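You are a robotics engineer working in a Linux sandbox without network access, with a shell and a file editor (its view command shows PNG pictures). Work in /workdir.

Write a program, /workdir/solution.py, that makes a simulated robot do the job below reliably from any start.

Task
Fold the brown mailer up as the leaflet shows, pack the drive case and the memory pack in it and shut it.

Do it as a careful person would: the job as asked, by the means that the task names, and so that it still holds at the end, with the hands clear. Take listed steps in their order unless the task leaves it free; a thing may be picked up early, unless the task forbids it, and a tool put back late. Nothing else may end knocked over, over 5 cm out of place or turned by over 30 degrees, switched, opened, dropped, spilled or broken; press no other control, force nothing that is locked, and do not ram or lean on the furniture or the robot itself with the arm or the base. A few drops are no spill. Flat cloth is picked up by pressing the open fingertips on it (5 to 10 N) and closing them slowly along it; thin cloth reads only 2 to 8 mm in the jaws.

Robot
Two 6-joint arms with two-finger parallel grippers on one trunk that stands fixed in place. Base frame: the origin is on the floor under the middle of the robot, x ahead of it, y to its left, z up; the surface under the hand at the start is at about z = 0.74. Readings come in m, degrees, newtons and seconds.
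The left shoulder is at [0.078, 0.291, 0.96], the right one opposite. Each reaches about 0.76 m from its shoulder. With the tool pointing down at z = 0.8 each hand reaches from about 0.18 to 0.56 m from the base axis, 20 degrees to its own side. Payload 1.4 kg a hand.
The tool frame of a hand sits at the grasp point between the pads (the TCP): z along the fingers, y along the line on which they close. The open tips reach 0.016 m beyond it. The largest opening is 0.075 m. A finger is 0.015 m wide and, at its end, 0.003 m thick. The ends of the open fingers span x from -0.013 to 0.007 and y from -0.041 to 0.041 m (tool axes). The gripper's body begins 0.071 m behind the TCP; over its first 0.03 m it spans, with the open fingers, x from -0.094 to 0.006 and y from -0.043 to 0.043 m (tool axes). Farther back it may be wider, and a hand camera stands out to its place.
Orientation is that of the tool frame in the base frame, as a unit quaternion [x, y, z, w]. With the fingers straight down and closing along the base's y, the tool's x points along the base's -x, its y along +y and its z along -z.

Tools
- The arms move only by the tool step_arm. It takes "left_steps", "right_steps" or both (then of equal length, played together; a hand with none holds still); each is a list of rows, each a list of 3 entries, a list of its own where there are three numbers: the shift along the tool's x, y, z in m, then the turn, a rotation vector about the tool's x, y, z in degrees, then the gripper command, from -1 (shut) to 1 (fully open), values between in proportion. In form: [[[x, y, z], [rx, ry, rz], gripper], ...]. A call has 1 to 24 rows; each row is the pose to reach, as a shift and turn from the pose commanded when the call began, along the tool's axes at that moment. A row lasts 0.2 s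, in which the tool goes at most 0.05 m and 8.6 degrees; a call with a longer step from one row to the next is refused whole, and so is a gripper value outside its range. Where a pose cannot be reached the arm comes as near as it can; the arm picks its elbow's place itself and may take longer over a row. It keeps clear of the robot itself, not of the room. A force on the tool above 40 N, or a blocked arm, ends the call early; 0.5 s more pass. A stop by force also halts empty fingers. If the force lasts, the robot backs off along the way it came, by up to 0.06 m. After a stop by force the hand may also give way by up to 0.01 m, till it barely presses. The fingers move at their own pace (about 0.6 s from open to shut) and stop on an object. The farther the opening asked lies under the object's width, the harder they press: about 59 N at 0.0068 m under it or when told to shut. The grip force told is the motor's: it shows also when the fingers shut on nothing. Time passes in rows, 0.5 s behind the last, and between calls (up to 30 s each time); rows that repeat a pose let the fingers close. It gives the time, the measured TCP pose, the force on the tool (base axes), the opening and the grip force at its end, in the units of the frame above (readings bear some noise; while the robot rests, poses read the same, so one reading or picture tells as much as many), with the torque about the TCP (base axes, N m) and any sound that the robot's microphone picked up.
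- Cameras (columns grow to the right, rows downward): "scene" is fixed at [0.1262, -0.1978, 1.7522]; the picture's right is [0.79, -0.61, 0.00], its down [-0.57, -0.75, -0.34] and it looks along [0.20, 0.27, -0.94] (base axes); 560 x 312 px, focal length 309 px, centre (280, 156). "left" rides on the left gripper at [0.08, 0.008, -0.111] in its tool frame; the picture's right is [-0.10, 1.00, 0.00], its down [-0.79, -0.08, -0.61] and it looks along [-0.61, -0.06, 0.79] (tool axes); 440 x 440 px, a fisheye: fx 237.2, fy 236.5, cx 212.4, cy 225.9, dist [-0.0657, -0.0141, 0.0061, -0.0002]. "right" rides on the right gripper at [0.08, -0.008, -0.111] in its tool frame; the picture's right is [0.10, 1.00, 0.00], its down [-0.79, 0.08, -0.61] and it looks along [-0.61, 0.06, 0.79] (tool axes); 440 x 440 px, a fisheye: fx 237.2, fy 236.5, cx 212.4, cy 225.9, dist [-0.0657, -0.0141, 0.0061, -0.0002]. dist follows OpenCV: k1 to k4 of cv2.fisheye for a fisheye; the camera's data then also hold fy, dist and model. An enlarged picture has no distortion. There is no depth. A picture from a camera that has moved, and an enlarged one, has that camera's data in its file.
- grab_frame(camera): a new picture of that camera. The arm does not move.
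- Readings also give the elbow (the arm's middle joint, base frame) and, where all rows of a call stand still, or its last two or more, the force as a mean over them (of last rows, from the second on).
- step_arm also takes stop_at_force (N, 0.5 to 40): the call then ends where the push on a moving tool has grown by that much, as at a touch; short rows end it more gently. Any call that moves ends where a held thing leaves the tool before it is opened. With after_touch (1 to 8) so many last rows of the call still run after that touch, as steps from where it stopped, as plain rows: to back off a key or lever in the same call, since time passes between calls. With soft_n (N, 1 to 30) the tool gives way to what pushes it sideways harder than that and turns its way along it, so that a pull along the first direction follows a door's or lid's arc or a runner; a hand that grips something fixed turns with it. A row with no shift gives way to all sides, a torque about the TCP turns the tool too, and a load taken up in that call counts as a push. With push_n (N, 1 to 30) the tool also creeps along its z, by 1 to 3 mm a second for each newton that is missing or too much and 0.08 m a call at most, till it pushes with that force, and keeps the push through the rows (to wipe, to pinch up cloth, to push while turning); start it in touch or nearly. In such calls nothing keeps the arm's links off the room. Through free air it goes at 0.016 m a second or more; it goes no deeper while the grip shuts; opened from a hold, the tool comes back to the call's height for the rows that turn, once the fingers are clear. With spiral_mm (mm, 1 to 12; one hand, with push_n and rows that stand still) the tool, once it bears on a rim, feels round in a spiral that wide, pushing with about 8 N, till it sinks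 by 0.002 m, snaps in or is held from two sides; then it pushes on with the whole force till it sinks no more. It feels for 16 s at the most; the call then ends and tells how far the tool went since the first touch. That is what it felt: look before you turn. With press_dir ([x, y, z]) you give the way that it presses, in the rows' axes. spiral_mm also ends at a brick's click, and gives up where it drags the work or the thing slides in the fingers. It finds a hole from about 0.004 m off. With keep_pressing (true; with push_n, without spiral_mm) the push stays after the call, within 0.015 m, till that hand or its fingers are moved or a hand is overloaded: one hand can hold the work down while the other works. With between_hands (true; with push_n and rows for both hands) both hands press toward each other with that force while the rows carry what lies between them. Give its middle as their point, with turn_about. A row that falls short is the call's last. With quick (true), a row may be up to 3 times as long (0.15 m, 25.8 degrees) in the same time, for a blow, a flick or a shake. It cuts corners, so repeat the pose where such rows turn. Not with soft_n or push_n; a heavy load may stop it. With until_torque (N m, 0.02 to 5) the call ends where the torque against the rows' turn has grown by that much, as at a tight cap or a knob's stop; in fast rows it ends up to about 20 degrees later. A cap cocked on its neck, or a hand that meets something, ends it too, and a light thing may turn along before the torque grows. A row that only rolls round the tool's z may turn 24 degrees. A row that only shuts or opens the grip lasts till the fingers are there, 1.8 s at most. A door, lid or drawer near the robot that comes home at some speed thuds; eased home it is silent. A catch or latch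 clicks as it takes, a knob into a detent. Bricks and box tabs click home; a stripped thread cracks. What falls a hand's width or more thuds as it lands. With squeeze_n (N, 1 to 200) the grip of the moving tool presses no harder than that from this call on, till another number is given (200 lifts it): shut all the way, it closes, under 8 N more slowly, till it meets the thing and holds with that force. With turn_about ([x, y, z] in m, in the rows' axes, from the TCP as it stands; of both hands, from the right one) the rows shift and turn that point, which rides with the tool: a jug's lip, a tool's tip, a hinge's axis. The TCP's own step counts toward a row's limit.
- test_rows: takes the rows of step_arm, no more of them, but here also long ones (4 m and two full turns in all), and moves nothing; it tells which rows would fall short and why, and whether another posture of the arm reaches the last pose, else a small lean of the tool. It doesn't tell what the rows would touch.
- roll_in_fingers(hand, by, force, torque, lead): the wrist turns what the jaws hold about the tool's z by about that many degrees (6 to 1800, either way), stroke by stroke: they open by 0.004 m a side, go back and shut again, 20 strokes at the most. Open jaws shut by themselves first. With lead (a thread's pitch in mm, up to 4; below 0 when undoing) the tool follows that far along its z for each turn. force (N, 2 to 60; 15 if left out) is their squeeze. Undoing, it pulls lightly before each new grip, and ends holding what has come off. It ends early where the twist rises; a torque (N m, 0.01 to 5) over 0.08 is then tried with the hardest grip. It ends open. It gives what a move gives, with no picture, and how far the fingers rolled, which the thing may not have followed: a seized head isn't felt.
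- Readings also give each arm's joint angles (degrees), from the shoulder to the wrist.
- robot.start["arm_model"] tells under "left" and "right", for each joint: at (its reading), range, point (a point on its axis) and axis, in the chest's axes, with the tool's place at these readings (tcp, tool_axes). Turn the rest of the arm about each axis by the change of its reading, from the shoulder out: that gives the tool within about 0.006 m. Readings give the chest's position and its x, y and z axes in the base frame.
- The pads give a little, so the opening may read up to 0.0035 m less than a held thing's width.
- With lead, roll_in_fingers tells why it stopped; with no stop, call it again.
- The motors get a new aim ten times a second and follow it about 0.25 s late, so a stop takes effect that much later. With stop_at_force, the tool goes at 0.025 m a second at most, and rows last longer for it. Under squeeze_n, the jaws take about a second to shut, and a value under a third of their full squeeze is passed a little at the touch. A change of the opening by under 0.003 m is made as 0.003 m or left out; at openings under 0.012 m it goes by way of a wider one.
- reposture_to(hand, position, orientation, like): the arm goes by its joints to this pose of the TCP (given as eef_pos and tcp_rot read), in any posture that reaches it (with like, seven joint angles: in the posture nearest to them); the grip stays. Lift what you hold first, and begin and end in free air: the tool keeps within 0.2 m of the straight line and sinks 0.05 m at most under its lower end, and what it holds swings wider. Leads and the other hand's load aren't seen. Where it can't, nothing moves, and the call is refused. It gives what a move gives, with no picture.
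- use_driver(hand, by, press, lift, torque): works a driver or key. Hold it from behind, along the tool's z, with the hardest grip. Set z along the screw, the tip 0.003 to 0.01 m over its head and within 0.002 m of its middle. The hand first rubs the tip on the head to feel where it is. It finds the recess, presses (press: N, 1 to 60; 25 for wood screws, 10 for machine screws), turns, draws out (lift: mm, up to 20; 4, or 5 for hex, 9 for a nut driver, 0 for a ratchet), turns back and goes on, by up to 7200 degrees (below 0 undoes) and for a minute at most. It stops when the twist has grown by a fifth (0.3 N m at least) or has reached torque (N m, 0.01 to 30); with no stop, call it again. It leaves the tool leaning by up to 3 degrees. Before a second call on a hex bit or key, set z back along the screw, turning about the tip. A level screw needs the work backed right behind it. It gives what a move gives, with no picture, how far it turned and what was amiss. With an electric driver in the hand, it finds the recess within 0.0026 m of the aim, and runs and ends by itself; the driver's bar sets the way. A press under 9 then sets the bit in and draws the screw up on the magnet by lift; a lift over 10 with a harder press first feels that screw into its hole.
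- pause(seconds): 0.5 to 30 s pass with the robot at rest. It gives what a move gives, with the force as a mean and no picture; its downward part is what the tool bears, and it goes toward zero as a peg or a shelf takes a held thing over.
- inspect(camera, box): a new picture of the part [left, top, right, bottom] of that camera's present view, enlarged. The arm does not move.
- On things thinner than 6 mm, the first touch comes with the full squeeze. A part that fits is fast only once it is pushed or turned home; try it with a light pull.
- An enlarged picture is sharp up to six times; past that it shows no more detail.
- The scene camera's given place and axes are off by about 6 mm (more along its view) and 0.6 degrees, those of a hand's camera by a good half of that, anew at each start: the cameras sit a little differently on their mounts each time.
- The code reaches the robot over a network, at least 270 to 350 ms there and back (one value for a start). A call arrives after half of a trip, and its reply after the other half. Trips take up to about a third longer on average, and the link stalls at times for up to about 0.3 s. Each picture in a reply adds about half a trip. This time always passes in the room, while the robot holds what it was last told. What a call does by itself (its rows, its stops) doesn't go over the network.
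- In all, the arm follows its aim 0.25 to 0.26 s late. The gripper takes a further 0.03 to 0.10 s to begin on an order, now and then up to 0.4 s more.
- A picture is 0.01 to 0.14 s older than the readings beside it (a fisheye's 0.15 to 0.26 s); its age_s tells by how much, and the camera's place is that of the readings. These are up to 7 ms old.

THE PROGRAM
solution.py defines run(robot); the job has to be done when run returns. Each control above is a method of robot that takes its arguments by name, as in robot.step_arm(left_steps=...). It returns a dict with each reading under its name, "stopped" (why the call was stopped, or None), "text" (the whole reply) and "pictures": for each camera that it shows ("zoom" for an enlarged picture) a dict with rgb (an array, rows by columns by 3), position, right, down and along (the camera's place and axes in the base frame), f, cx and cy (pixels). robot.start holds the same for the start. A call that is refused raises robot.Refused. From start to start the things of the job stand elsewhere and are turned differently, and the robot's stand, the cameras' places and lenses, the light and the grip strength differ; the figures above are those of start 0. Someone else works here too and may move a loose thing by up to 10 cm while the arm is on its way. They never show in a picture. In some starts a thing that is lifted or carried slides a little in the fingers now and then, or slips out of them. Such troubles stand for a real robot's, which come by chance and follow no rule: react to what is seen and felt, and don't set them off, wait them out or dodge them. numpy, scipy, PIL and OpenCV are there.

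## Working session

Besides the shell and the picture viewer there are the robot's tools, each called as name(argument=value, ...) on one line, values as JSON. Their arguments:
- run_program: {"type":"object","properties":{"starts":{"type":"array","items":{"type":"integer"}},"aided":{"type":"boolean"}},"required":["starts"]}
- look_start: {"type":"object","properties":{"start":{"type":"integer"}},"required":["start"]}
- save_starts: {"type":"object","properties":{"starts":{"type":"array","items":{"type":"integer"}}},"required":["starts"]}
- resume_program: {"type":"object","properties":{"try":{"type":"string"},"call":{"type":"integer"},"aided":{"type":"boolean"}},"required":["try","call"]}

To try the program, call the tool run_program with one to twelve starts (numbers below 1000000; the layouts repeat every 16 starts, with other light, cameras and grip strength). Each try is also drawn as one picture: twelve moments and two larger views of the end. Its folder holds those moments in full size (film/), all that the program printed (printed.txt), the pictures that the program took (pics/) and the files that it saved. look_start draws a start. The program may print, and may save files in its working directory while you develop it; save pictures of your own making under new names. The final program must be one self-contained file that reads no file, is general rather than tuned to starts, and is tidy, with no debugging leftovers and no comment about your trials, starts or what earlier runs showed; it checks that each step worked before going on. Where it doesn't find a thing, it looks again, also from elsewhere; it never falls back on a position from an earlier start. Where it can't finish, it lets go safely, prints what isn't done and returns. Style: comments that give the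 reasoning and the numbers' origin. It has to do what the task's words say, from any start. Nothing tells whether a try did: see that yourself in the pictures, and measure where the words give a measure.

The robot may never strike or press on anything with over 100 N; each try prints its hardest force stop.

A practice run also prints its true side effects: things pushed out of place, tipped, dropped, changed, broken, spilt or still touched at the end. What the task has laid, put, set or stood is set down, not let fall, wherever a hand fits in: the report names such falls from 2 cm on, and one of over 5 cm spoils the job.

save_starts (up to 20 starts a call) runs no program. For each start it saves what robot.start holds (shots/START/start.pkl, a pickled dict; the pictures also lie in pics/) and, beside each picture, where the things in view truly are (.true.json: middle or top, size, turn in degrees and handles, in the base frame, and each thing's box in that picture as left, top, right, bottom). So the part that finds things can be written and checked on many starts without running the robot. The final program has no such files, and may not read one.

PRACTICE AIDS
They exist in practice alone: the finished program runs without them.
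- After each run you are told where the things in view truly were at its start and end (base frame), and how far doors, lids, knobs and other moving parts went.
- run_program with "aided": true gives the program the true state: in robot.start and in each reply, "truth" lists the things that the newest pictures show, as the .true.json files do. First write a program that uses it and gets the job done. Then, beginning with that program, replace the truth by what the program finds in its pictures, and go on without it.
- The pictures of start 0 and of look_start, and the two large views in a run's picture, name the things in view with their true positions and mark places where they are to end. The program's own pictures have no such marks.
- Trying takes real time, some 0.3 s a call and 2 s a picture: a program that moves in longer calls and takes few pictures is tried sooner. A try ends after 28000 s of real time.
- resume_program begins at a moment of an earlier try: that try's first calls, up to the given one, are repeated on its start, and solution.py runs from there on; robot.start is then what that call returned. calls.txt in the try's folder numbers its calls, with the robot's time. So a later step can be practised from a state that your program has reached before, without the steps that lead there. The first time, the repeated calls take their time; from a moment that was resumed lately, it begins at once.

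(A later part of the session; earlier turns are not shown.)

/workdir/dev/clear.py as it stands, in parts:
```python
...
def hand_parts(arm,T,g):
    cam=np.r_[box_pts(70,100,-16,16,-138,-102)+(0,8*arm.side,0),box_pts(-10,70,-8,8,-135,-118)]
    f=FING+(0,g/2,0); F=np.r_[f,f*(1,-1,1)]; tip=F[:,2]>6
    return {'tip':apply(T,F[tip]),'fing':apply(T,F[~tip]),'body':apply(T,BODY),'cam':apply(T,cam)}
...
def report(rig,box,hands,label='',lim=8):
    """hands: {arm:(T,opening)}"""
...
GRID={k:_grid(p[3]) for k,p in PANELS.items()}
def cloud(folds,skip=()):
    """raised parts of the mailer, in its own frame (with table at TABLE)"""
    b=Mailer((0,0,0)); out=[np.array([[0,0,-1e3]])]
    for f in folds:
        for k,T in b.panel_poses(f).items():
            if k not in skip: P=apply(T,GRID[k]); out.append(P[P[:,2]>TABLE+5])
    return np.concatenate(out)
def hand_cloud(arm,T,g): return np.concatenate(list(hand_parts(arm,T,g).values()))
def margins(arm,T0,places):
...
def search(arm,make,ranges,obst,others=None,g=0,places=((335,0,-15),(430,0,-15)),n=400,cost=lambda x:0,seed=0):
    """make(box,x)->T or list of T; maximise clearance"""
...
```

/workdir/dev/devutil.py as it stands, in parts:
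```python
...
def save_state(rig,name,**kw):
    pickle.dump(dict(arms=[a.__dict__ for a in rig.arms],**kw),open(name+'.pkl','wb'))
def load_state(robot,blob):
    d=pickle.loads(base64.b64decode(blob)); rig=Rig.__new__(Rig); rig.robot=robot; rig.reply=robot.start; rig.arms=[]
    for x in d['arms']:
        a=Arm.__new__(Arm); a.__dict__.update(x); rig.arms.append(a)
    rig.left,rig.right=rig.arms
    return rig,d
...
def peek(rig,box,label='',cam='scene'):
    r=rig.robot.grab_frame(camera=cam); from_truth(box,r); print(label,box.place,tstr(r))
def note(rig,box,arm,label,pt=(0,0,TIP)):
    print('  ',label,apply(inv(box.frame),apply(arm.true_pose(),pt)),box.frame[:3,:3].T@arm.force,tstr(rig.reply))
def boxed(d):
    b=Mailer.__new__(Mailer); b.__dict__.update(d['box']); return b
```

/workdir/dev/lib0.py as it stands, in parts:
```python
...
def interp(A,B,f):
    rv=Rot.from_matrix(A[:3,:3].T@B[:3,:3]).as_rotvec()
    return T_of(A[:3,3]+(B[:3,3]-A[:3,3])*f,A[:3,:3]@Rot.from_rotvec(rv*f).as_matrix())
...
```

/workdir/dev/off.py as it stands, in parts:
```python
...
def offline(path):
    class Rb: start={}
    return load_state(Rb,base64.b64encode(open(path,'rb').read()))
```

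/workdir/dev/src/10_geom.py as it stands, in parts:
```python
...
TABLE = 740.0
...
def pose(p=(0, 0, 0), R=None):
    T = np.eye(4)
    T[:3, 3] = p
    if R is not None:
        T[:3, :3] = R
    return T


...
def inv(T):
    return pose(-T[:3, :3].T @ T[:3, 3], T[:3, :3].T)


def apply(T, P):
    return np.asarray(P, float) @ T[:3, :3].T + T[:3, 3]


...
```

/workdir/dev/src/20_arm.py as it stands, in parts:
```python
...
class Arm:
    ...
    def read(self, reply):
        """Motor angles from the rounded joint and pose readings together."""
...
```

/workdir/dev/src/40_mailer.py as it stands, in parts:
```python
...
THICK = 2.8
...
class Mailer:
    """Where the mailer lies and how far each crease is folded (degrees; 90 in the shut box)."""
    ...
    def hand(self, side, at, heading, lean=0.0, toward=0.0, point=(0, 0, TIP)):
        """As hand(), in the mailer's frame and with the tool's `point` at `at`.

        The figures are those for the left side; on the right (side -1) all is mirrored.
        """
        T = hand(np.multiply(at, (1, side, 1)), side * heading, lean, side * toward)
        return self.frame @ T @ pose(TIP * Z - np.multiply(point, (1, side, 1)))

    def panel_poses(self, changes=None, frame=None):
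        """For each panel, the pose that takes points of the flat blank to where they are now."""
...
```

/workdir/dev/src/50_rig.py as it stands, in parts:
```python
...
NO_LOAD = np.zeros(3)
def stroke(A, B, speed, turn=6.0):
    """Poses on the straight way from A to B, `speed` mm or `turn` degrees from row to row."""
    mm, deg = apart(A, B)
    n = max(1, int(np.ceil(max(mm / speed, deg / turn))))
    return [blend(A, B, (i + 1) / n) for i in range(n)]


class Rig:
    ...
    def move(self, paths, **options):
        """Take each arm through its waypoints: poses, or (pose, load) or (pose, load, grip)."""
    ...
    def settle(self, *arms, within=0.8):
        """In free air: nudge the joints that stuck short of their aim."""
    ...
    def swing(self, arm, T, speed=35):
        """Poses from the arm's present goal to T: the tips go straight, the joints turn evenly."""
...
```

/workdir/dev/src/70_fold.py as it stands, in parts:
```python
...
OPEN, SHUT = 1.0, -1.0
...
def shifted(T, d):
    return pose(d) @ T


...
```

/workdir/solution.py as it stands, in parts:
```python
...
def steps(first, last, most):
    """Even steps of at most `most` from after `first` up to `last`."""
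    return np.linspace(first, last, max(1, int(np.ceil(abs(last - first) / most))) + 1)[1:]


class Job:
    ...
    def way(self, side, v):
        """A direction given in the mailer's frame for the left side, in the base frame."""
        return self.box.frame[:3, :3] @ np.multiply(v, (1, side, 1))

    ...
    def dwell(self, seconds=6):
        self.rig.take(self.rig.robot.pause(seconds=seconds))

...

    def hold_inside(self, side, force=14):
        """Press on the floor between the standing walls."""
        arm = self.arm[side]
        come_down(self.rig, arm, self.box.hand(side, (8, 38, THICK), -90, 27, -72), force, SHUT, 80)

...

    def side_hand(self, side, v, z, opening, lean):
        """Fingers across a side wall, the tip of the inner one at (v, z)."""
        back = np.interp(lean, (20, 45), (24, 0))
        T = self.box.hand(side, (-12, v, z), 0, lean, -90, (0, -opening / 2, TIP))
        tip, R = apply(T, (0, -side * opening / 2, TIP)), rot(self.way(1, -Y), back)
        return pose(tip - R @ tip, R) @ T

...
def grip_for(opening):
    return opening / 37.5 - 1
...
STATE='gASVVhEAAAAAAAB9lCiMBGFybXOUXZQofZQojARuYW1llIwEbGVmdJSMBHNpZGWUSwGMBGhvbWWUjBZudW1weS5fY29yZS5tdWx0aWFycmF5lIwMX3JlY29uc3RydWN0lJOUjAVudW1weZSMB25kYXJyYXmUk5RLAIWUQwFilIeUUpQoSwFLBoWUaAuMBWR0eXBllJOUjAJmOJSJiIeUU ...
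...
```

```bash
cd /workdir && cat dev/clear.py dev/off.py dev/p4.py dev/last.sh dev/build.sh
```

```text
# offline clearance checks: exec after off.py
from scipy.spatial import cKDTree
def box_pts(x0,x1,y0,y1,z0,z1,st=8):
    g=[np.linspace(a,b,max(2,int((b-a)/st)+1)) for a,b in ((x0,x1),(y0,y1),(z0,z1))]
    P=np.stack(np.meshgrid(*g,indexing='ij'),-1).reshape(-1,3)
    return P[(P[:,0]==x0)|(P[:,0]==x1)|(P[:,1]==y0)|(P[:,1]==y1)|(P[:,2]==z0)|(P[:,2]==z1)]
def _finger():
    out=[]
    for z in np.r_[np.arange(16,-30,-2.),np.arange(-30,-72,-4.)]:
        x0=np.interp(z,[-71,-50,-28,16],[-94,-94,-48,-5]); t=np.interp(z,[-71,-62,-45,-16,-9,16],[30,30,21,8.7,6.4,2.4])
        for x in np.linspace(x0,6.5,max(3,int((6.5-x0)/4))): out+=[(x,0,z),(x,t,z)]
    return np.array(out)
FING=_finger()
BODY=np.r_[box_pts(-94,6,-48,48,-105,-71),box_pts(-78,-10,-34,34,-160,-105)]
def hand_parts(arm,T,g):
    cam=np.r_[box_pts(70,100,-16,16,-138,-102)+(0,8*arm.side,0),box_pts(-10,70,-8,8,-135,-118)]
    f=FING+(0,g/2,0); F=np.r_[f,f*(1,-1,1)]; tip=F[:,2]>6
    return {'tip':apply(T,F[tip]),'fing':apply(T,F[~tip]),'body':apply(T,BODY),'cam':apply(T,cam)}
def link_pts(arm,q):
    T,p,a=arm.chain(q+arm.bend(q,arm.way,arm.error)); F=arm.foot(arm.error)
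    L=[p[2],p[3],p[4],apply(T,(-44,0,-150))]
    return apply(F,np.concatenate([np.linspace(a,b,12) for a,b in zip(L,L[1:])]))
def poly_dist(poly,Q):
    a=np.array(poly,float); b=np.roll(a,-1,0); d=b-a
    t=np.clip(((Q[:,None]-a)*d).sum(2)/(d*d).sum(1),0,1); D=np.linalg.norm(Q[:,None]-a-t[...,None]*d,axis=2).min(1)
    up=(a[:,1]>Q[:,1:2])!=(b[:,1]>Q[:,1:2]); xx=a[:,0]+(Q[:,1:2]-a[:,1])*d[:,0]/np.where(d[:,1]==0,1e-9,d[:,1])
    return np.where((up&(Q[:,:1]<xx)).sum(1)%2==1,-D,D)
def panel_gap(box,P,far=40):
    res={}
    for k,T in box.panel_poses(None,getattr(box,'F',None)).items():
        Q=apply(inv(T),P); h=np.abs(Q[:,2]-THICK/2)-THICK/2; near=h<far
        if not near.any(): continue
        d=poly_dist(PANELS[k][3],Q[near,:2]); res[k]=np.hypot(np.maximum(d,0),np.maximum(h[near],0)).min()
    return res
SPH=np.array([(86,7,-121,33),(30,0,-128,30),(-34,0,-60,85),(-35,0,-155,57),(0,-32,0,35),(0,32,0,35)],float)
def body_gap(arm,T):
    P=apply(T,SPH[:,:3]); a=P[:,0]-146; b=np.maximum(P[:,2]-850,798-P[:,2])
    return (np.hypot(np.maximum(a,0),np.maximum(b,0))+np.minimum(np.maximum(a,b),0)-SPH[:,3]).min()
def report(rig,box,hands,label='',lim=8):
    """hands: {arm:(T,opening)}"""
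    s=label; clouds={}
    for arm,(T,g) in hands.items():
        q,m=arm.angles_for(T,getattr(arm,'last',arm.aim))
        if m>1: q,m=arm.angles_for(T,arm.home)
        if m<1: arm.last=q
        parts=hand_parts(arm,T,g); lk=link_pts(arm,q); clouds[arm]=(np.concatenate(list(parts.values())),lk)
        s+=f" | {arm.name[0].upper()} q={np.degrees(q).round().astype(int).tolist()}"+(f" MISS {m:.0f}" if m>1 else '')
        for n,P in parts.items():
            near=[f"{short(k)}:{v:.0f}" for k,v in panel_gap(box,P).items() if v<(lim if n!='tip' else 3)]
            if n!='tip' and P[:,2].min()-TABLE<(lim if n!='fing' else 1): near.append(f"table:{P[:,2].min()-TABLE:.0f}")
            if near: s+=f" {n}({','.join(near)})"
        near=[f"{short(k)}:{v-40:.0f}" for k,v in panel_gap(box,lk,70).items() if v<60]
        if near: s+=f" link({','.join(near)})"
        d=body_gap(arm,T)
        if d<30: s+=f" base:{d:.0f}"
    if len(clouds)==2:
        (A,la),(B,lb)=clouds.values(); ta,tb=cKDTree(A),cKDTree(B)
        s+=f" | hands {ta.query(B)[0].min():.0f} links {min(ta.query(lb)[0].min()-38,tb.query(la)[0].min()-38,cKDTree(la).query(lb)[0].min()-76):.0f}"
    print(s)
def draw(rig,box,hands,name='/workdir/pics/m.png',sc=1.0):
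    ims=[]; c=np.r_[box.place[:2],TABLE]
    for ax in ((-Y,-X,(300,260)),(X,-Z,(300,400)),(-Y,-Z,(300,400))):
        im=np.full((460,600,3),255,np.uint8); pr=lambda P:(np.c_[(P-c)@ax[0],(P-c)@ax[1]]*sc+ax[2]).round().astype(np.int32)
        for arm,(T,g) in hands.items():
            for p in pr(np.concatenate(list(hand_parts(arm,T,g).values()))): cv2.circle(im,tuple(map(int,p)),0,(200,0,0) if arm.side>0 else (0,0,200))
            cv2.polylines(im,[pr(link_pts(arm,arm.angles_for(T,getattr(arm,'last',arm.aim))[0]))],False,(120,120,120),3)
        for k,T in box.panel_poses().items(): cv2.polylines(im,[pr(apply(T,np.c_[np.array(PANELS[k][3]),np.full(len(PANELS[k][3]),1.4)]))],True,(0,110,160),1)
        ims.append(im)
    cv2.imwrite(name,np.hstack(ims))
def _grid(poly,st=5):
    a=np.array(poly,float); lo,hi=a.min(0),a.max(0)
    G=np.stack(np.meshgrid(np.arange(lo[0],hi[0],st),np.arange(lo[1],hi[1],st)),-1).reshape(-1,2)
    G=np.r_[G[poly_dist(poly,G)<0],along_edges([poly+poly[:1]],st)[0]]
    return np.c_[G,np.full(len(G),1.4)]
GRID={k:_grid(p[3]) for k,p in PANELS.items()}
def cloud(folds,skip=()):
    """raised parts of the mailer, in its own frame (with table at TABLE)"""
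    b=Mailer((0,0,0)); out=[np.array([[0,0,-1e3]])]
    for f in folds:
        for k,T in b.panel_poses(f).items():
            if k not in skip: P=apply(T,GRID[k]); out.append(P[P[:,2]>TABLE+5])
    return np.concatenate(out)
def hand_cloud(arm,T,g): return np.concatenate(list(hand_parts(arm,T,g).values()))
def margins(arm,T0,places):
    worst=1e9; base=1e9
    for pl in places:
        T=on_table(*pl)@inv(on_table(0,0,0))@T0; q,m=arm.angles_for(T,arm.home)
        if m>1: return -m,0
        worst=min(worst,np.degrees(np.minimum(q-arm.low,arm.high-q)).min(),np.degrees(q[2])-20)
        A=np.r_[apply(T,[(100,0,-120),(-94,0,-90),(0,45,-90),(0,-45,-90)])]; K=link_pts(arm,q)
        dd=lambda A:np.hypot(np.maximum(A[:,0]-135,0),np.maximum(np.abs(A[:,2]-895)-25,0)).min()
        base=min(base,body_gap(arm,T))
    return worst,base
def search(arm,make,ranges,obst,others=None,g=0,places=((335,0,-15),(430,0,-15)),n=400,cost=lambda x:0,seed=0):
    """make(box,x)->T or list of T; maximise clearance"""
    rng=np.random.default_rng(seed); lo,hi=np.array(ranges,float).T; b=Mailer((0,0,0)); to=cKDTree(obst); th=cKDTree(others) if others is not None else None
    def ev(x,bar):
        Ts=make(b,x); Ts=Ts if isinstance(Ts,list) else [Ts]; c=h=t=99
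        for T in Ts:
            p=hand_parts(arm,T,g); F=p['fing']; Ft=apply(inv(T),F)[:,2]; A=np.r_[p['body'],p['cam']]
            c=min(c,to.query(A,distance_upper_bound=60)[0].min(),(to.query(F,distance_upper_bound=60)[0]*np.maximum(1,40/(16-Ft))).min())
            t=min(t,A[:,2].min()-TABLE-3,((F[:,2]-TABLE)*np.maximum(1,60/(16-Ft))).min())
            if th is not None: h=min(h,th.query(np.r_[A,F],distance_upper_bound=99)[0].min())
        sc=lambda j,bs:min(c/15,t/12,h/40,j/15,bs/30,1.3)+0.02*min(c/15,2)+0.02*min(h/40,2)-cost(x)
        if sc(99,99)<bar: return -9,None
        j,bs=np.min([margins(arm,T,places) for T in Ts],0)
        return sc(j,bs),dict(card=c,table=t,hand=h,joint=j,base=bs)
    best=(-9,None,lo)
    for i in range(n):
        x=rng.uniform(lo,hi) if i<n//2 else np.clip(best[2]+rng.normal(size=len(lo))*(hi-lo)*rng.choice([.02,.06]),lo,hi)
        s,info=ev(x,best[0])
        if s>best[0]: best=(s,info,x)
    print(round(best[0],2),best[2].round(),{k:round(float(v)) for k,v in best[1].items()}); return best[2]

def about(b,a):
    c=np.array([-54,0,1.4]); Rm=rot(-Y,a); b.F=b.frame@pose(c-Rm@c,Rm)
def touching(b,name,P,lo,hi,also=()):
    """largest fold angle (from hi down) at which cloud P touches the panel"""
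    for f in np.arange(hi,lo,-1.):
        b.fold[name]=f; g=panel_gap(b,P)
        if min(g.get(k,9) for k in (name,*also))<0.5: break
    return f
# offline access to the sources
import glob,pickle
exec(''.join(open(f).read() for f in sorted(glob.glob('/workdir/dev/src/[1-8]*.py')))+open('/workdir/dev/devutil.py').read())
def offline(path):
    class Rb: start={}
    return load_state(Rb,base64.b64encode(open(path,'rb').read()))
exec(open('/workdir/dev/off.py').read()); exec(open('/workdir/dev/clear.py').read())
rig,d=offline('/workdir/runs/036_start3/s.pkl'); L,R=rig.arms
for s,A,B in ((1,L,R),(-1,R,L)):
   b=boxed(d); b.fold=dict(b.fold); L.last=L.home;R.last=R.home; J=Job(rig,b)
   H=b.hand(-s,(0,45,THICK),-90,30,-85)
   for t in (1,-1): b.fold['outer',t]=b.fold['top',t]=b.fold['inner',t]=b.fold['front ear',t]=b.fold['back ear',t]=90
   b.fold['back']=87
   report(rig,b,{B:(H,0)},'hold',15)
   for p in J.roll_path()[::4]+J.roll_path()[-1:]:
    report(rig,b,{A:(J.side_hand(s,*p),p[2]),B:(H,0)},str(np.round(p)),10)
#!/bin/bash
# last.sh cols scale [n last pictures] [run dir]: montage of the program's pictures
cd /workdir; d=${4:-$(ls -dt runs/*/ | head -1)}
python3 dev/mont.py pics/m.png $1 $2 $(ls $d/pics/*.png | tail -${3:-8})
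#!/bin/bash
# build.sh experiment.py [state.pkl]
cd /workdir
cat dev/src/[1-8]*.py dev/devutil.py > solution.py
if [ -n "$2" ]; then echo "STATE='$(base64 -w0 $2)'" >> solution.py; fi
cat $1 >> solution.py
python3 -m py_compile solution.py
```

```bash
cd /workdir && ls runs | tail -5; ls runs/037_start3 runs/037_start3/pics | head -40; cat runs/037_start3/printed.txt
```

```text
033_start3
034_start3
035_start3
036_start3
037_start3
runs/037_start3:
calls.txt
film
film.png
pics
printed.txt
s.pkl
solution.py

runs/037_start3/pics:
110_scene.json
110_scene.png
121_scene.json
121_scene.png
129_scene.json
129_scene.png
   hold [  2.7 -40.3   1.5] [-1.3 -1.1 20.6] [381 -14 741 y-12 t0] front=80 back=81 feL=-1 topL=5 innerL=28 feR=-1
   45.0 [ 37.1 114.4  38.1] [ 3.5  2.6 -1.6] [381 -14 741 y-12 t0] front=80 back=89 feL=-1 beL=47 topL=5 innerL=28 feR=-1
   90.0 [22.5 91.5 38.8] [ 1.5  1.3 -2.6] [381 -14 741 y-12 t0] front=80 back=81 feL=-1 beL=93 topL=5 innerL=28 feR=-1
   135.0 [34.1 70.  41. ] [-0.7  0.5  1.1] [381 -14 741 y-12 t0] front=80 back=71 feL=-1 beL=124 topL=5 innerL=28 feR=-1
back ear [371.4 -12.1 -11.9] [381 -14 741 y-12 t0] front=80 back=71 feL=-1 beL=72 topL=5 innerL=28 feR=-1
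   45.0 [-43.4 116.4  38.9] [-1.5  1.1 -0.1] [382 -14 741 y-12 t0] front=101 back=71 feL=11 beL=72 topL=5 innerL=28 feR=-1
   90.0 [-47.4  93.5  36.4] [-4.2  0.9  1.3] [382 -14 741 y-12 t0] front=103 back=71 feL=6 beL=72 topL=5 innerL=28 feR=-1
   135.0 [-49.7  68.7  38.1] [ 1.7  1.6 -0.1] [382 -14 741 y-12 t0] front=103 back=71 feL=2 beL=72 topL=5 innerL=28 feR=-1
front ear [372.8 -12.2 -12.9] [383 -14 741 y-13 t0] front=80 back=71 beL=72 topL=5 innerL=28 feR=-1
```

View /workdir/start0/pics/000_scene.png

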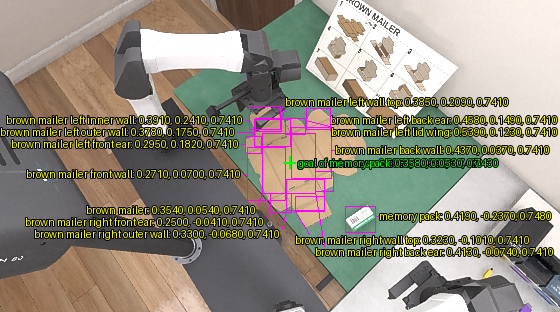

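View /workdir/runs/037_start3/film.png

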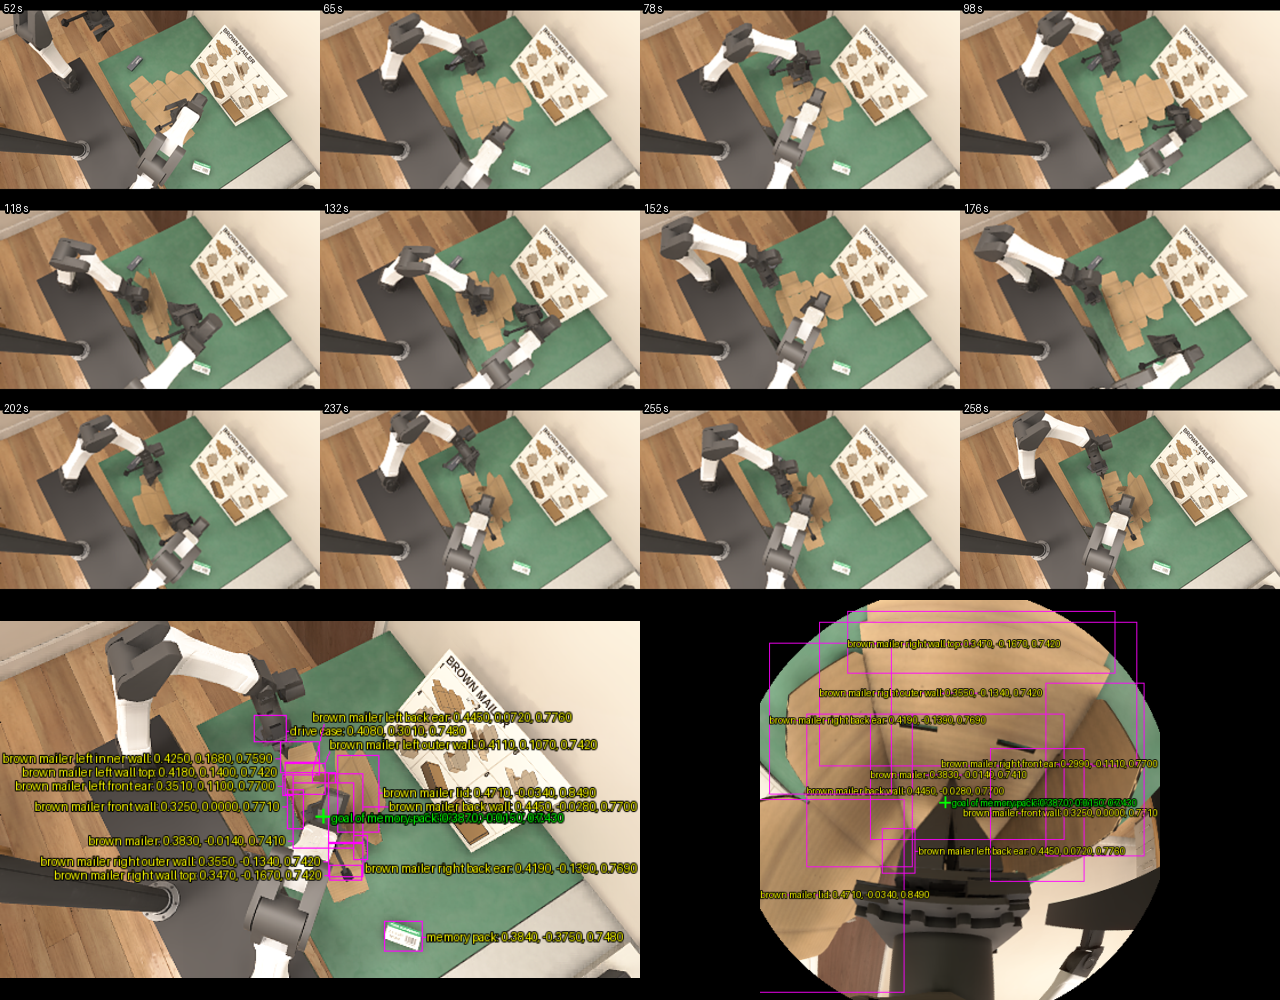

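```bash
cd /workdir && cat > dev/p5.py <<'EOF'
exec(open('/workdir/dev/off.py').read()); exec(open('/workdir/dev/clear.py').read())
import sys
rig,d=offline('/workdir/runs/036_start3/s.pkl'); L,R=rig.arms
side=int(sys.argv[1]); wall=sys.argv[2]; A,B=(L,R) if side>0 else (R,L); end=-1 if wall=='front' else 1
b0=Mailer((0,0,0)); H=hand_cloud(B,b0.hand(-side,(8,38,THICK),-90,27,-72),0)
for th in (0,40,80,125):
    f={'front':84,'back':84,('top',side):5,('inner',side):28 if side>0 else 0,(wall+' ear',side):th}
    if wall=='front': f['back ear',side]=72
    b0.fold.update(f)
    ear=(wall+' ear',side)
    E=apply(b0.panel_poses()[ear],GRID[ear]); O=np.r_[cloud([f],skip=(ear,)),E[E[:,2]>TABLE+42]]
    at=apply(b0.panel_poses(None,np.eye(4))[ear],(end*68,side*127,-4))*(1,side,1)
    print(th,at,end=' ')
    search(A,lambda b,x:b.hand(side,at,*x),[(-90,70),(10,65),(-130,-30)],O,H,places=((345,0,-15),(420,0,-15)),n=500)
EOF
for s in 1 -1; do for w in front back; do (python3 dev/p5.py $s $w > /tmp/o_$s$w.txt 2>&1 &) ; done; done; sleep 45; tail -n 5 /tmp/o_*.txt; nproc
```

```text
==> /tmp/o_-1back.txt <==
0 [ 60.8 127.   14.8] 1.37 [ -47.   59. -120.] {'card': 21, 'table': 16, 'hand': 99, 'joint': 21, 'base': 144}
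40 [ 35.9 121.8  17.4] 1.38 [ -29.   60. -117.] {'card': 28, 'table': 16, 'hand': 99, 'joint': 29, 'base': 109}
80 [ 20.2 101.7  19. ] 1.37 [ 28.  50. -71.] {'card': 23, 'table': 24, 'hand': 99, 'joint': 21, 'base': 40}
125 [22.2 73.2 18.8] 1.2 [ 39.  53. -59.] {'card': 17, 'table': 20, 'hand': 88, 'joint': 17, 'base': 40}

==> /tmp/o_-1front.txt <==
0 [-60.8 127.   14.8] 1.17 [ -60.   58. -122.] {'card': 17, 'table': 16, 'hand': 91, 'joint': 30, 'base': 37}
40 [-35.9 121.8  17.4] 1.08 [ 40.  41. -82.] {'card': 15, 'table': 21, 'hand': 99, 'joint': 15, 'base': 32}
80 [-20.2 101.7  19. ] 1.37 [ 29.  42. -85.] {'card': 22, 'table': 25, 'hand': 99, 'joint': 23, 'base': 39}
125 [-22.2  73.2  18.8] 0.97 [ 56.  35. -72.] {'card': 14, 'table': 29, 'hand': 74, 'joint': 14, 'base': 63}

==> /tmp/o_1back.txt <==
0 [ 60.8 127.   14.8] 1.23 [-83.  56. -36.] {'card': 18, 'table': 16, 'hand': 59, 'joint': 30, 'base': 134}
40 [ 35.9 121.8  17.4] 0.89 [  52.   32. -102.] {'card': 12, 'table': 24, 'hand': 99, 'joint': 16, 'base': 206}
80 [ 20.2 101.7  19. ] 1.37 [ 24.  53. -40.] {'card': 20, 'table': 32, 'hand': 92, 'joint': 33, 'base': 73}
125 [22.2 73.2 18.8] 0.9 [ 62.  34. -47.] {'card': 13, 'table': 42, 'hand': 35, 'joint': 44, 'base': 110}

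==> /tmp/o_1front.txt <==
0 [-60.8 127.   14.8] 1.04 [  7.  56. -60.] {'card': 15, 'table': 21, 'hand': 99, 'joint': 30, 'base': 30}
40 [-35.9 121.8  17.4] 1.37 [ 29.  46. -50.] {'card': 21, 'table': 40, 'hand': 99, 'joint': 31, 'base': 39}
80 [-20.2 101.7  19. ] 1.37 [ 11.  44. -65.] {'card': 22, 'table': 45, 'hand': 99, 'joint': 46, 'base': 72}
125 [-22.2  73.2  18.8] 1.12 [-51.  50. -75.] {'card': 16, 'table': 13, 'hand': 55, 'joint': 39, 'base': 125}
2
```

```bash
cd /workdir && cat > dev/p5.py <<'EOF'
exec(open('/workdir/dev/off.py').read()); exec(open('/workdir/dev/clear.py').read())
import sys
rig,d=offline('/workdir/runs/036_start3/s.pkl'); L,R=rig.arms
def psearch(arm,keys,ranges,places=((345,0,-15),(420,0,-15)),n=500,seed=0,x0=None):
    """keys: list of (make(box,x)->T, obstacle cloud, other hand cloud, opening)"""
    rng=np.random.default_rng(seed); lo,hi=np.array(ranges,float).T; b=Mailer((0,0,0))
    K=[(m,cKDTree(o),cKDTree(h),g) for m,o,h,g in keys]
    def ev(x,bar):
        c=h=t=99; Ts=[]
        sc=lambda j,bs:min(c/15,t/12,h/40,j/15,bs/30,1.3)+0.03*min(c/15,2)+0.02*min(h/40,2)+0.02*min(t/12,2)
        for make,to,th,g in K:
            T=make(b,x); Ts.append(T)
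            p=hand_parts(arm,T,g); F=p['fing']; Ft=apply(inv(T),F)[:,2]; A=np.r_[p['body'],p['cam']]
            c=min(c,to.query(A,distance_upper_bound=40)[0].min(),(to.query(F,distance_upper_bound=40)[0]*np.maximum(1,40/(16-Ft))).min())
            t=min(t,A[:,2].min()-TABLE-3,((F[:,2]-TABLE)*np.maximum(1,60/(16-Ft))).min())
            if sc(99,99)<bar: return -9,None
            h=min(h,th.query(np.r_[A,F][::3],distance_upper_bound=80)[0].min())
        j,bs=np.min([margins(arm,T,places) for T in Ts],0)
        return sc(j,bs),dict(card=c,table=t,hand=h,joint=j,base=bs)
    best=(-9,None,lo)
    for i in range(n):
        x=rng.uniform(lo,hi) if i<n//3 else np.clip(best[2]+rng.normal(size=len(lo))*(hi-lo)*rng.choice([.02,.06,.12]),lo,hi)
        if i==0 and x0 is not None: x=np.array(x0,float)
        s,info=ev(x,best[0])
        if s>best[0]: best=(s,info,x)
    print(round(best[0],2),best[2].round(),{k:round(float(v)) for k,v in best[1].items()},flush=True); return best[2]
if __name__=='__main__':
  side=int(sys.argv[1]); A,B=(L,R) if side>0 else (R,L)
  for wall in ('front','back'):
    end=-1 if wall=='front' else 1
    b0=Mailer((0,0,0)); H=hand_cloud(B,b0.hand(-side,(8,38,THICK),-90,27,-72),0); keys=[]
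    for th in (0,40,80,118):
        f={'front':84,'back':84,('top',side):5,('inner',side):28 if side>0 else 0,(wall+' ear',side):th}
        if wall=='front': f['back ear',side]=72
        b0.fold.update(f)
        ear=(wall+' ear',side)
        E=apply(b0.panel_poses()[ear],GRID[ear]); O=np.r_[cloud([f],skip=(ear,)),E[E[:,2]>TABLE+45]]
        at=apply(b0.panel_poses(None,np.eye(4))[ear],(end*68,side*127,-4))*(1,side,1)
        keys.append((lambda b,x,at=at,k=th/118:b.hand(side,at,*(x[:3]+k*x[3:])),O,H,0))
    for seed in (0,1):
        print(wall,end=' '); psearch(A,keys,[(-90,70),(10,65),(-130,-30),(-50,50),(-20,20),(-50,50)],n=700,seed=seed)
EOF
for s in 1 -1; do python3 dev/p5.py $s > /tmp/o_$s.txt 2>&1 & done; wait; tail -n 5 /tmp/o_1.txt /tmp/o_-1.txt
```

```text
==> /tmp/o_1.txt <==
front 0.85 [-12.  52. -81. -26. -10.  18.] {'card': 11, 'table': 28, 'hand': 52, 'joint': 35, 'base': 77}
front 0.9 [ 15.  51. -62.  16.  -6.   3.] {'card': 12, 'table': 30, 'hand': 99, 'joint': 34, 'base': 33}
back 0.77 [-10.  50. -82. -17.   1.  47.] {'card': 11, 'table': 11, 'hand': 49, 'joint': 29, 'base': 100}
back 0.84 [ 43.  48. -30.  -2.  -4. -16.] {'card': 11, 'table': 34, 'hand': 76, 'joint': 37, 'base': 80}

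==> /tmp/o_-1.txt <==
front 0.56 [ 42.  44. -82.   5.  -5.  33.] {'card': 7, 'table': 11, 'hand': 75, 'joint': 9, 'base': 15}
front 0.31 [ 49.  22. -40.   6.  18. -12.] {'card': 3, 'table': 36, 'hand': 78, 'joint': 11, 'base': 11}
back 1.2 [ -9.  57. -91.  48.  -7.  28.] {'card': 16, 'table': 19, 'hand': 99, 'joint': 18, 'base': 34}
back 1.14 [-14.  56. -95.  44.  -2.  29.] {'card': 16, 'table': 19, 'hand': 99, 'joint': 19, 'base': 32}
```

```bash
cd /workdir && cat > dev/p6.py <<'EOF'
import sys
__name__='x'; exec(open('/workdir/dev/p5.py').read())
side=1; A,B=L,R; wall=sys.argv[1]
end=-1 if wall=='front' else 1
b0=Mailer((0,0,0)); H=hand_cloud(B,b0.hand(-side,(-54,50,40),-90,25,-90),2); keys=[]
for th in (0,40,80,118):
    f={'front':90,'back':84,('top',side):5,('inner',side):28 if side>0 else 0,(wall+' ear',side):th}
    if wall=='front': f['back ear',side]=72
    b0.fold.update(f)
    ear=(wall+' ear',side)
    E=apply(b0.panel_poses()[ear],GRID[ear]); O=np.r_[cloud([f],skip=(ear,)),E[E[:,2]>TABLE+45] if wall=='back' else E[:0]]
    at=apply(b0.panel_poses(None,np.eye(4))[ear],(end*(69 if wall=='back' else 84),side*126,-4))*(1,side,1)
    keys.append((lambda b,x,at=at,k=th/118:b.hand(side,at,*(x[:3]+k*x[3:])),O,H,0))
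for seed,x0 in enumerate(([-9,57,-91,48,-7,28],[43,48,-30,0,0,-16],None) if wall=='back' else ([-90,42,-85,0,0,0],[0,45,-90,0,0,0])):
    print(wall,end=' '); psearch(A,keys,[(-90,70),(10,65),(-130,-30),(-50,50),(-20,20),(-50,50)],n=600,seed=seed,x0=x0,places=((425,0,0),))
EOF
for s in front back; do python3 dev/p6.py $s > /tmp/o_$s.txt 2>&1 & done; wait; tail -n 5 /tmp/o_front.txt /tmp/o_back.txt
```

```text
==> /tmp/o_front.txt <==
front 1.41 [-82.  47. -77. -14.  -1. -11.] {'card': 22, 'table': 36, 'hand': 52, 'joint': 36, 'base': 124}
front 1.34 [ 18.  37. -71.  47. -11.  -8.] {'card': 19, 'table': 52, 'hand': 50, 'joint': 32, 'base': 79}

==> /tmp/o_back.txt <==
back 0.68 [ 41.  46. -48. -22.   7.  16.] {'card': 9, 'table': 23, 'hand': 79, 'joint': 38, 'base': 111}
back 0.75 [ -16.   47. -103.   44.    3.   46.] {'card': 10, 'table': 36, 'hand': 99, 'joint': 25, 'base': 134}
back 0.78 [ 49.  46. -35. -36.   9.   2.] {'card': 10, 'table': 13, 'hand': 99, 'joint': 34, 'base': 111}
```

```bash
cd /workdir && python3 - <<'EOF'
import re
p='dev/src/75_job.py'; s=open(p).read()
a=s.index('    def hold_inside'); b=s.index('    def side_hand')
new='''    def pinch_front(self, side, press=6.0):
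        """Take the standing front wall from above; that holds the mailer and keeps the wall up."""
        rig, arm, box = self.rig, self.arm[side], self.box
        T = box.hand(side, (-54.5, 50, 36), -90, 25, -90)
        over, arm.grip = T @ pose(-60 * Z), grip_for(56)
        rig.move({arm: rig.swing(arm, over) + [over] + stroke(over, T, 12) + [(T, NO_LOAD, SHUT)] * 6})
        box.fold["front"] = 90

    def press(self, side, force):
        arm = self.arm[side]
        self.rig.move({arm: [(arm.goal, -force * f * Z) for f in (0.5, 1)]})

    def carry(self, side, place):
        """Slide the mailer, held in one hand, to `place`."""
        rig, arm, box = self.rig, self.arm[side], self.box
        held, first = inv(box.frame) @ arm.goal, box.frame
        box.place = np.array(place, float)
        rig.move({arm: [F @ held for F in stroke(first, box.frame, 10, 3)]})
        rig.settle(arm)

    def ear_finger(self, wall, side, deg, clear=0.0):
        """Shut fingers against the outside of an ear that is folded by `deg`."""
        ear, along = (wall + " ear", side), np.interp(deg, (85, 125), (126, 133))
        spot = (-82 if wall == "front" else 69, side * along, -4 - clear)
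        at = apply(self.box.panel_poses({ear: deg}, np.eye(4))[ear], spot) * (1, side, 1)
        if wall == "front":
            return self.box.hand(side, at, -85, 46, -80)
        return self.box.hand(side, at, np.interp(deg, (0, 118), (-12, 32)), 50,
                             np.interp(deg, (0, 118), (-100, -58)))

    def fold_ear(self, wall, side, top=128):
        rig, arm = self.rig, self.arm[side]
        now = self.box.fold[wall + " ear", side]
        first = self.ear_finger(wall, side, now, 14)
        before = shifted(first, self.way(side, (0, 45, 35)))
        arm.grip = SHUT
        rig.move({arm: rig.swing(arm, before) + stroke(before, first, 15)})
        def push(deg):
            T, ahead = (self.ear_finger(wall, side, deg, c) for c in (0, -1))
            return T, 1.6 * (ahead - T)[:3, 3]
        for aa in (steps(now, 45, 9), steps(45, 90, 9), steps(90, top, 9)):
            rig.move({arm: [push(a) for a in aa]})
            note(rig,self.box,arm,aa[-1])
        self.dwell(5)
        note(rig,self.box,arm,'dwelt')
        path = [self.ear_finger(wall, side, a) for a in steps(top, 75, 12)]
        rig.move({arm: path + stroke(path[-1], shifted(path[-1], self.way(side, (0, 65, 55))), 20)})

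'''
s=s[:a]+new+s[b:]
open(p,'w').write(s)
EOF
cat > dev/e20.py <<'EOF'
def run(robot):
    rig,d=load_state(robot,STATE); L,R=rig.arms; box=boxed(d); J=Job(rig,box)
    rig.move({R:rig.swing(R,box.hand(-1,(-20,170,150),-60,30,-90))})
    J.pinch_front(-1); note(rig,box,R,'pinched'); peek(rig,box,'pinched')
    J.carry(-1,(420,0,0)); J.press(-1,6); note(rig,box,R,'moved'); peek(rig,box,'moved')
    J.fold_ear('back',1); peek(rig,box,'back ear')
    J.fold_ear('front',1); peek(rig,box,'front ear')
    save_state(rig,'s',box=box.__dict__)
EOF
cat > dev/p7.py <<'EOF'
exec(open('/workdir/dev/off.py').read()); exec(open('/workdir/dev/clear.py').read())
rig,d=offline('/workdir/runs/036_start3/s.pkl'); L,R=rig.arms
b=boxed(d); J=Job(rig,b); print(b.place, L.goal[:3,3], R.goal[:3,3])
H=b.hand(-1,(-54.5,50,36),-90,25,-90)
report(rig,b,{R:(H@pose(-60*Z),56),L:(L.goal,0)},'over',15)
report(rig,b,{R:(H,56),L:(L.goal,0)},'pinch',15)
b.place=np.array([420,0,0.]); b.fold['front']=90
H=b.hand(-1,(-54.5,50,36),-90,25,-90)
report(rig,b,{R:(H,2),L:(L.goal,0)},'moved',15)
for w in ('back','front'):
    f=J.ear_finger(w,1,0,14); report(rig,b,{L:(shifted(f,J.way(1,(0,45,35))),0),R:(H,2)},'before',15); report(rig,b,{L:(f,0),R:(H,2)},'first',15)
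    for a in (0,30,60,90,128):
        b.fold[w+' ear',1]=a; report(rig,b,{L:(J.ear_finger(w,1,a),0),R:(H,2)},w+str(a),15)
    b.fold[w+' ear',1]=72
    report(rig,b,{L:(shifted(J.ear_finger(w,1,75),J.way(1,(0,65,55))),0),R:(H,2)},'after',15)
EOF
python3 dev/p7.py
```

```text
[371.3 -11.9 -11.9] [400.9 138.5 826.4] [ 460.6 -206.5  914.5]
over | R q=[38, 10, 126, 23, 74, -36] | L q=[12, 32, 104, 31, 59, 4] | hands 167 links 214
pinch | R q=[41, 21, 126, 10, 75, -33] | L q=[12, 32, 104, 31, 59, 4] | hands 145 links 177
moved | R q=[34, 31, 110, 22, 70, -52] tip(front:0) fing(front:0) | L q=[12, 32, 104, 31, 59, 4] | hands 132 links 166
before | L q=[0, 72, 45, 72, 41, -17] | R q=[34, 31, 110, 22, 70, -52] tip(front:0) fing(front:0) | hands 209 links 265
first | L q=[5, 74, 49, 60, 40, -9] fing(beL:10) | R q=[34, 31, 110, 22, 70, -52] tip(front:0) fing(front:0) | hands 189 links 239
back0 | L q=[5, 69, 58, 56, 40, -8] tip(beL:0) fing(beL:0) | R q=[34, 31, 110, 22, 70, -52] tip(front:0) fing(front:0) | hands 182 links 234
back30 | L q=[5, 56, 85, 30, 40, 8] tip(beL:0) fing(beL:0,innerL:12) body(innerL:11) | R q=[34, 31, 110, 22, 70, -52] tip(front:0) fing(front:0) | hands 168 links 223
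back60 | L q=[6, 47, 105, 6, 42, 26] tip(beL:0) fing(beL:3) body(innerL:4) | R q=[34, 31, 110, 22, 70, -52] tip(front:0) fing(front:0) | hands 148 links 207
back90 | L q=[9, 42, 118, -15, 48, 44] tip(beL:0) fing(beL:6) body(innerL:6) | R q=[34, 31, 110, 22, 70, -52] tip(front:0) fing(front:0) | hands 125 links 187
back128 | L q=[15, 40, 126, -30, 58, 60] tip(beL:2) fing(beL:9) body(innerL:10,wingL:6) | R q=[34, 31, 110, 22, 70, -52] tip(front:0) fing(front:0) | hands 91 links 155
after | L q=[-3, 36, 109, 16, 42, 22] | R q=[34, 31, 110, 22, 70, -52] tip(front:0) fing(front:0) | hands 175 links 238
before | L q=[6, 12, 138, 11, 46, -71] | R q=[34, 31, 110, 22, 70, -52] tip(front:0) fing(front:0) | hands 150 links 190
first | L q=[16, 20, 141, -7, 49, -59] fing(feL:14) | R q=[34, 31, 110, 22, 70, -52] tip(front:0) fing(front:0) | hands 100 links 159
front0 | L q=[15, 22, 137, -5, 49, -60] tip(feL:1) fing(feL:1) | R q=[34, 31, 110, 22, 70, -52] tip(front:0) fing(front:0) | hands 98 links 158
front30 | L q=[14, 24, 133, -3, 49, -61] tip(feL:0) fing(feL:0) | R q=[34, 31, 110, 22, 70, -52] tip(front:0) fing(front:0) | hands 96 links 155
front60 | L q=[16, 27, 128, -2, 49, -59] tip(feL:0) fing(feL:0) | R q=[34, 31, 110, 22, 70, -52] tip(front:0) fing(front:0) | hands 84 links 144
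front90 | L q=[18, 29, 126, -3, 50, -56] tip(feL:0) fing(feL:0) | R q=[34, 31, 110, 22, 70, -52] tip(front:0) fing(front:0) | hands 67 links 128
front128 | L q=[23, 30, 124, -6, 52, -51] tip(feL:0) fing(feL:0) cam(innerL:11) | R q=[34, 31, 110, 22, 70, -52] tip(front:0) fing(front:0) | hands 40 links 104
after | L q=[6, 18, 123, 21, 46, -72] | R q=[34, 31, 110, 22, 70, -52] tip(front:0) fing(front:0) | hands 153 links 180
```

```bash
cd /workdir && dev/build.sh dev/e20.py runs/036_start3/s.pkl && echo ok
```

```text
ok
```

resume_program(try="036_start3", call=83, aided=true)

```text
start 3: the program ran to its end; ended at 265 s after 22 calls; force stops 0; side effects: mailer front is still touched; picture: runs/038_start3/film.png
truly, at the start (base frame, m): brown mailer middle [0.383, -0.011, 0.741], turned -83.0 degrees; drive case middle [0.408, 0.301, 0.748], turned -161.0 degrees; brown mailer inside top [0.387, -0.011, 0.743], turned -83.0 degrees; memory pack middle [0.384, -0.375, 0.748], turned -52.0 degrees; brown mailer right inner wall middle [0.408, -0.201, 0.741], turned to 0.0 degrees (shut 90.0, open 0.0); brown mailer right wall top middle [0.404, -0.168, 0.741], turned to 0.0 degrees (shut 90.0, open 0.0); brown mailer right front ear middle [0.316, -0.135, 0.741], turned to -0.0 degrees (shut 90.0, open 0.0); brown mailer right outer wall middle [0.4, -0.134, 0.741], turned to -0.0 degrees (shut 90.0, open 0.0); brown mailer left front ear middle [0.286, 0.091, 0.741], turned to -0.0 degrees (shut 90.0, open 0.0); brown mailer right back ear middle [0.481, -0.113, 0.741], turned to 0.0 degrees (shut 90.0, open 0.0); brown mailer left outer wall middle [0.367, 0.112, 0.741], turned to -0.0 degrees (shut 90.0, open 0.0); brown mailer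 left wall top middle [0.363, 0.145, 0.741], turned to 0.0 degrees (shut 90.0, open 0.0); brown mailer left inner wall middle [0.358, 0.178, 0.741], turned to 0.0 degrees (shut 90.0, open 0.0); brown mailer front wall middle [0.3, -0.022, 0.741], turned to 0.0 degrees (shut 90.0, open 0.0); brown mailer back wall middle [0.467, 0.0, 0.741], turned to -0.0 degrees (shut 90.0, open 0.0); brown mailer left back ear middle [0.451, 0.112, 0.741], turned to 0.0 degrees (shut 90.0, open 0.0)
truly, at the end (base frame, m): brown mailer middle [0.432, -0.002, 0.741], turned -90.0 degrees; drive case middle [0.408, 0.301, 0.748], turned -161.0 degrees; brown mailer inside top [0.436, -0.002, 0.743], turned -90.0 degrees; memory pack middle [0.384, -0.375, 0.748], turned -52.0 degrees; brown mailer front wall middle [0.378, -0.003, 0.772], turned to 90.3 degrees (shut 90.0, open 0.0); brown mailer right front ear middle [0.378, -0.116, 0.771], turned to -1.0 degrees (shut 90.0, open 0.0); brown mailer left inner wall middle [0.431, 0.184, 0.759], turned to 28.3 degrees (shut 90.0, open 0.0); brown mailer left wall top middle [0.431, 0.155, 0.742], turned to 4.8 degrees (shut 90.0, open 0.0); brown mailer right outer wall middle [0.432, -0.126, 0.742], turned to 0.1 degrees (shut 90.0, open 0.0); brown mailer left front ear middle [0.401, 0.092, 0.77], turned to 79.2 degrees (shut 90.0, open 0.0); brown mailer left outer wall middle [0.431, 0.122, 0.742], turned to 0.0 degrees (shut 90.0, open 0.0); brown mailer left back ear middle [0.471, 0.095, 0.775], turned to 71.2 degrees (shut 90.0, open 0.0); brown mailer right wall top middle [0.432, -0.16, 0.742], turned to -0.0 degrees (shut 90.0, open 0.0); brown mailer back wall middle [0.493, -0.002, 0.771], turned to 75.6 degrees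 (shut 90.0, open 0.0); brown mailer right back ear middle [0.493, -0.116, 0.77], turned to -0.8 degrees (shut 90.0, open 0.0); brown mailer left lid wing middle [0.513, 0.102, 0.852], turned to 0.0 degrees (shut 90.0, open 0.0)
truly, parts that move: brown mailer right inner wall turns from 90 (shut) to 0 (open) degrees: 0 at the start, 0 to 0 on the way, 0 at the end; brown mailer right wall top turns from 90 (shut) to 0 (open) degrees: 0 at the start, 0 to 0 on the way, -0 at the end; brown mailer right front ear turns from 90 (shut) to 0 (open) degrees: -0 at the start, -1 to -0 on the way, -1 at the end; brown mailer right outer wall turns from 90 (shut) to 0 (open) degrees: -0 at the start, -0 to 0.1 on the way, 0.1 at the end; brown mailer left front ear turns from 90 (shut) to 0 (open) degrees: -0 at the start, -1 to 135.7 on the way, 79.2 at the end; brown mailer right back ear turns from 90 (shut) to 0 (open) degrees: 0 at the start, -0.8 to 0 on the way, -0.8 at the end; brown mailer left outer wall turns from 90 (shut) to 0 (open) degrees: -0 at the start, -0 to -0 on the way, 0 at the end; brown mailer left wall top turns from 90 (shut) to 0 (open) degrees: 0 at the start, 0 to 4.9 on the way, 4.8 at the end
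   pinched [-56.  -49.8  34.6] [-0.7 -1.5  0.7] [379 -13 741 y-13 t0] front=90 back=78 feL=-1 topL=5 innerL=28 feR=-1
pinched [369.4 -11.5 -12.6] [379 -13 741 y-13 t0] front=90 back=78 feL=-1 topL=5 innerL=28 feR=-1
   moved [-52.5 -51.1  33.8] [-0.8 -0.5  4.4] [432 -2 741 y0 t0] front=90 back=78 feL=-1 topL=5 innerL=28 feR=-1
moved [421.9  -0.5   0.2] [432 -2 741 y0 t0] front=90 back=78 feL=-1 topL=5 innerL=28 feR=-1
   45.0 [ 34.6 118.4  18.5] [ 2.1  0.9 -1.1] [431 -2 742 y1 t0] front=90 back=78 feL=-1 beL=45 topL=5 innerL=28 feR=-1
   90.0 [18.  93.1 22.9] [ 0.3  1.2 -0.8] [431 -2 741 y1 t0] front=90 back=78 feL=-1 beL=90 topL=5 innerL=28 feR=-1
   128.0 [21.3 68.6 24.1] [-1.4  0.9  1. ] [431 -2 741 y1 t0] front=90 back=76 feL=-1 beL=123 topL=5 innerL=28 feR=-1
   dwelt [21.3 68.6 24.1] [-1.1  0.6  0.2] [431 -2 741 y1 t0] front=90 back=76 feL=-1 beL=122 topL=5 innerL=28 feR=-1
back ear [420.9  -0.5   0.9] [431 -2 741 y1 t0] front=90 back=76 feL=-1 beL=71 topL=5 innerL=28 feR=-1
   45.0 [-34.6 119.3  28.1] [-3.6  2.3  0.6] [432 -2 741 y0 t0] front=90 back=76 feL=39 beL=71 topL=5 innerL=28 feR=-1
   90.0 [-18.1  93.8  29.9] [-0.4  1.8  1.1] [432 -2 741 y0 t0] front=90 back=76 feL=92 beL=71 topL=5 innerL=28 feR=-1
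   128.0 [-23.   67.   29.6] [1.1 0.7 1.5] [432 -2 741 y0 t0] front=90 back=76 feL=136 beL=71 topL=5 innerL=28 feR=-1
   dwelt [-23.2  66.8  29.7] [1.2 0.7 0.7] [432 -2 741 y0 t0] front=90 back=76 feL=136 beL=71 topL=5 innerL=28 feR=-1
front ear [421.7  -0.7   0.5] [432 -2 741 y0 t0] front=90 back=76 feL=79 beL=71 topL=5 innerL=28 feR=-1
```

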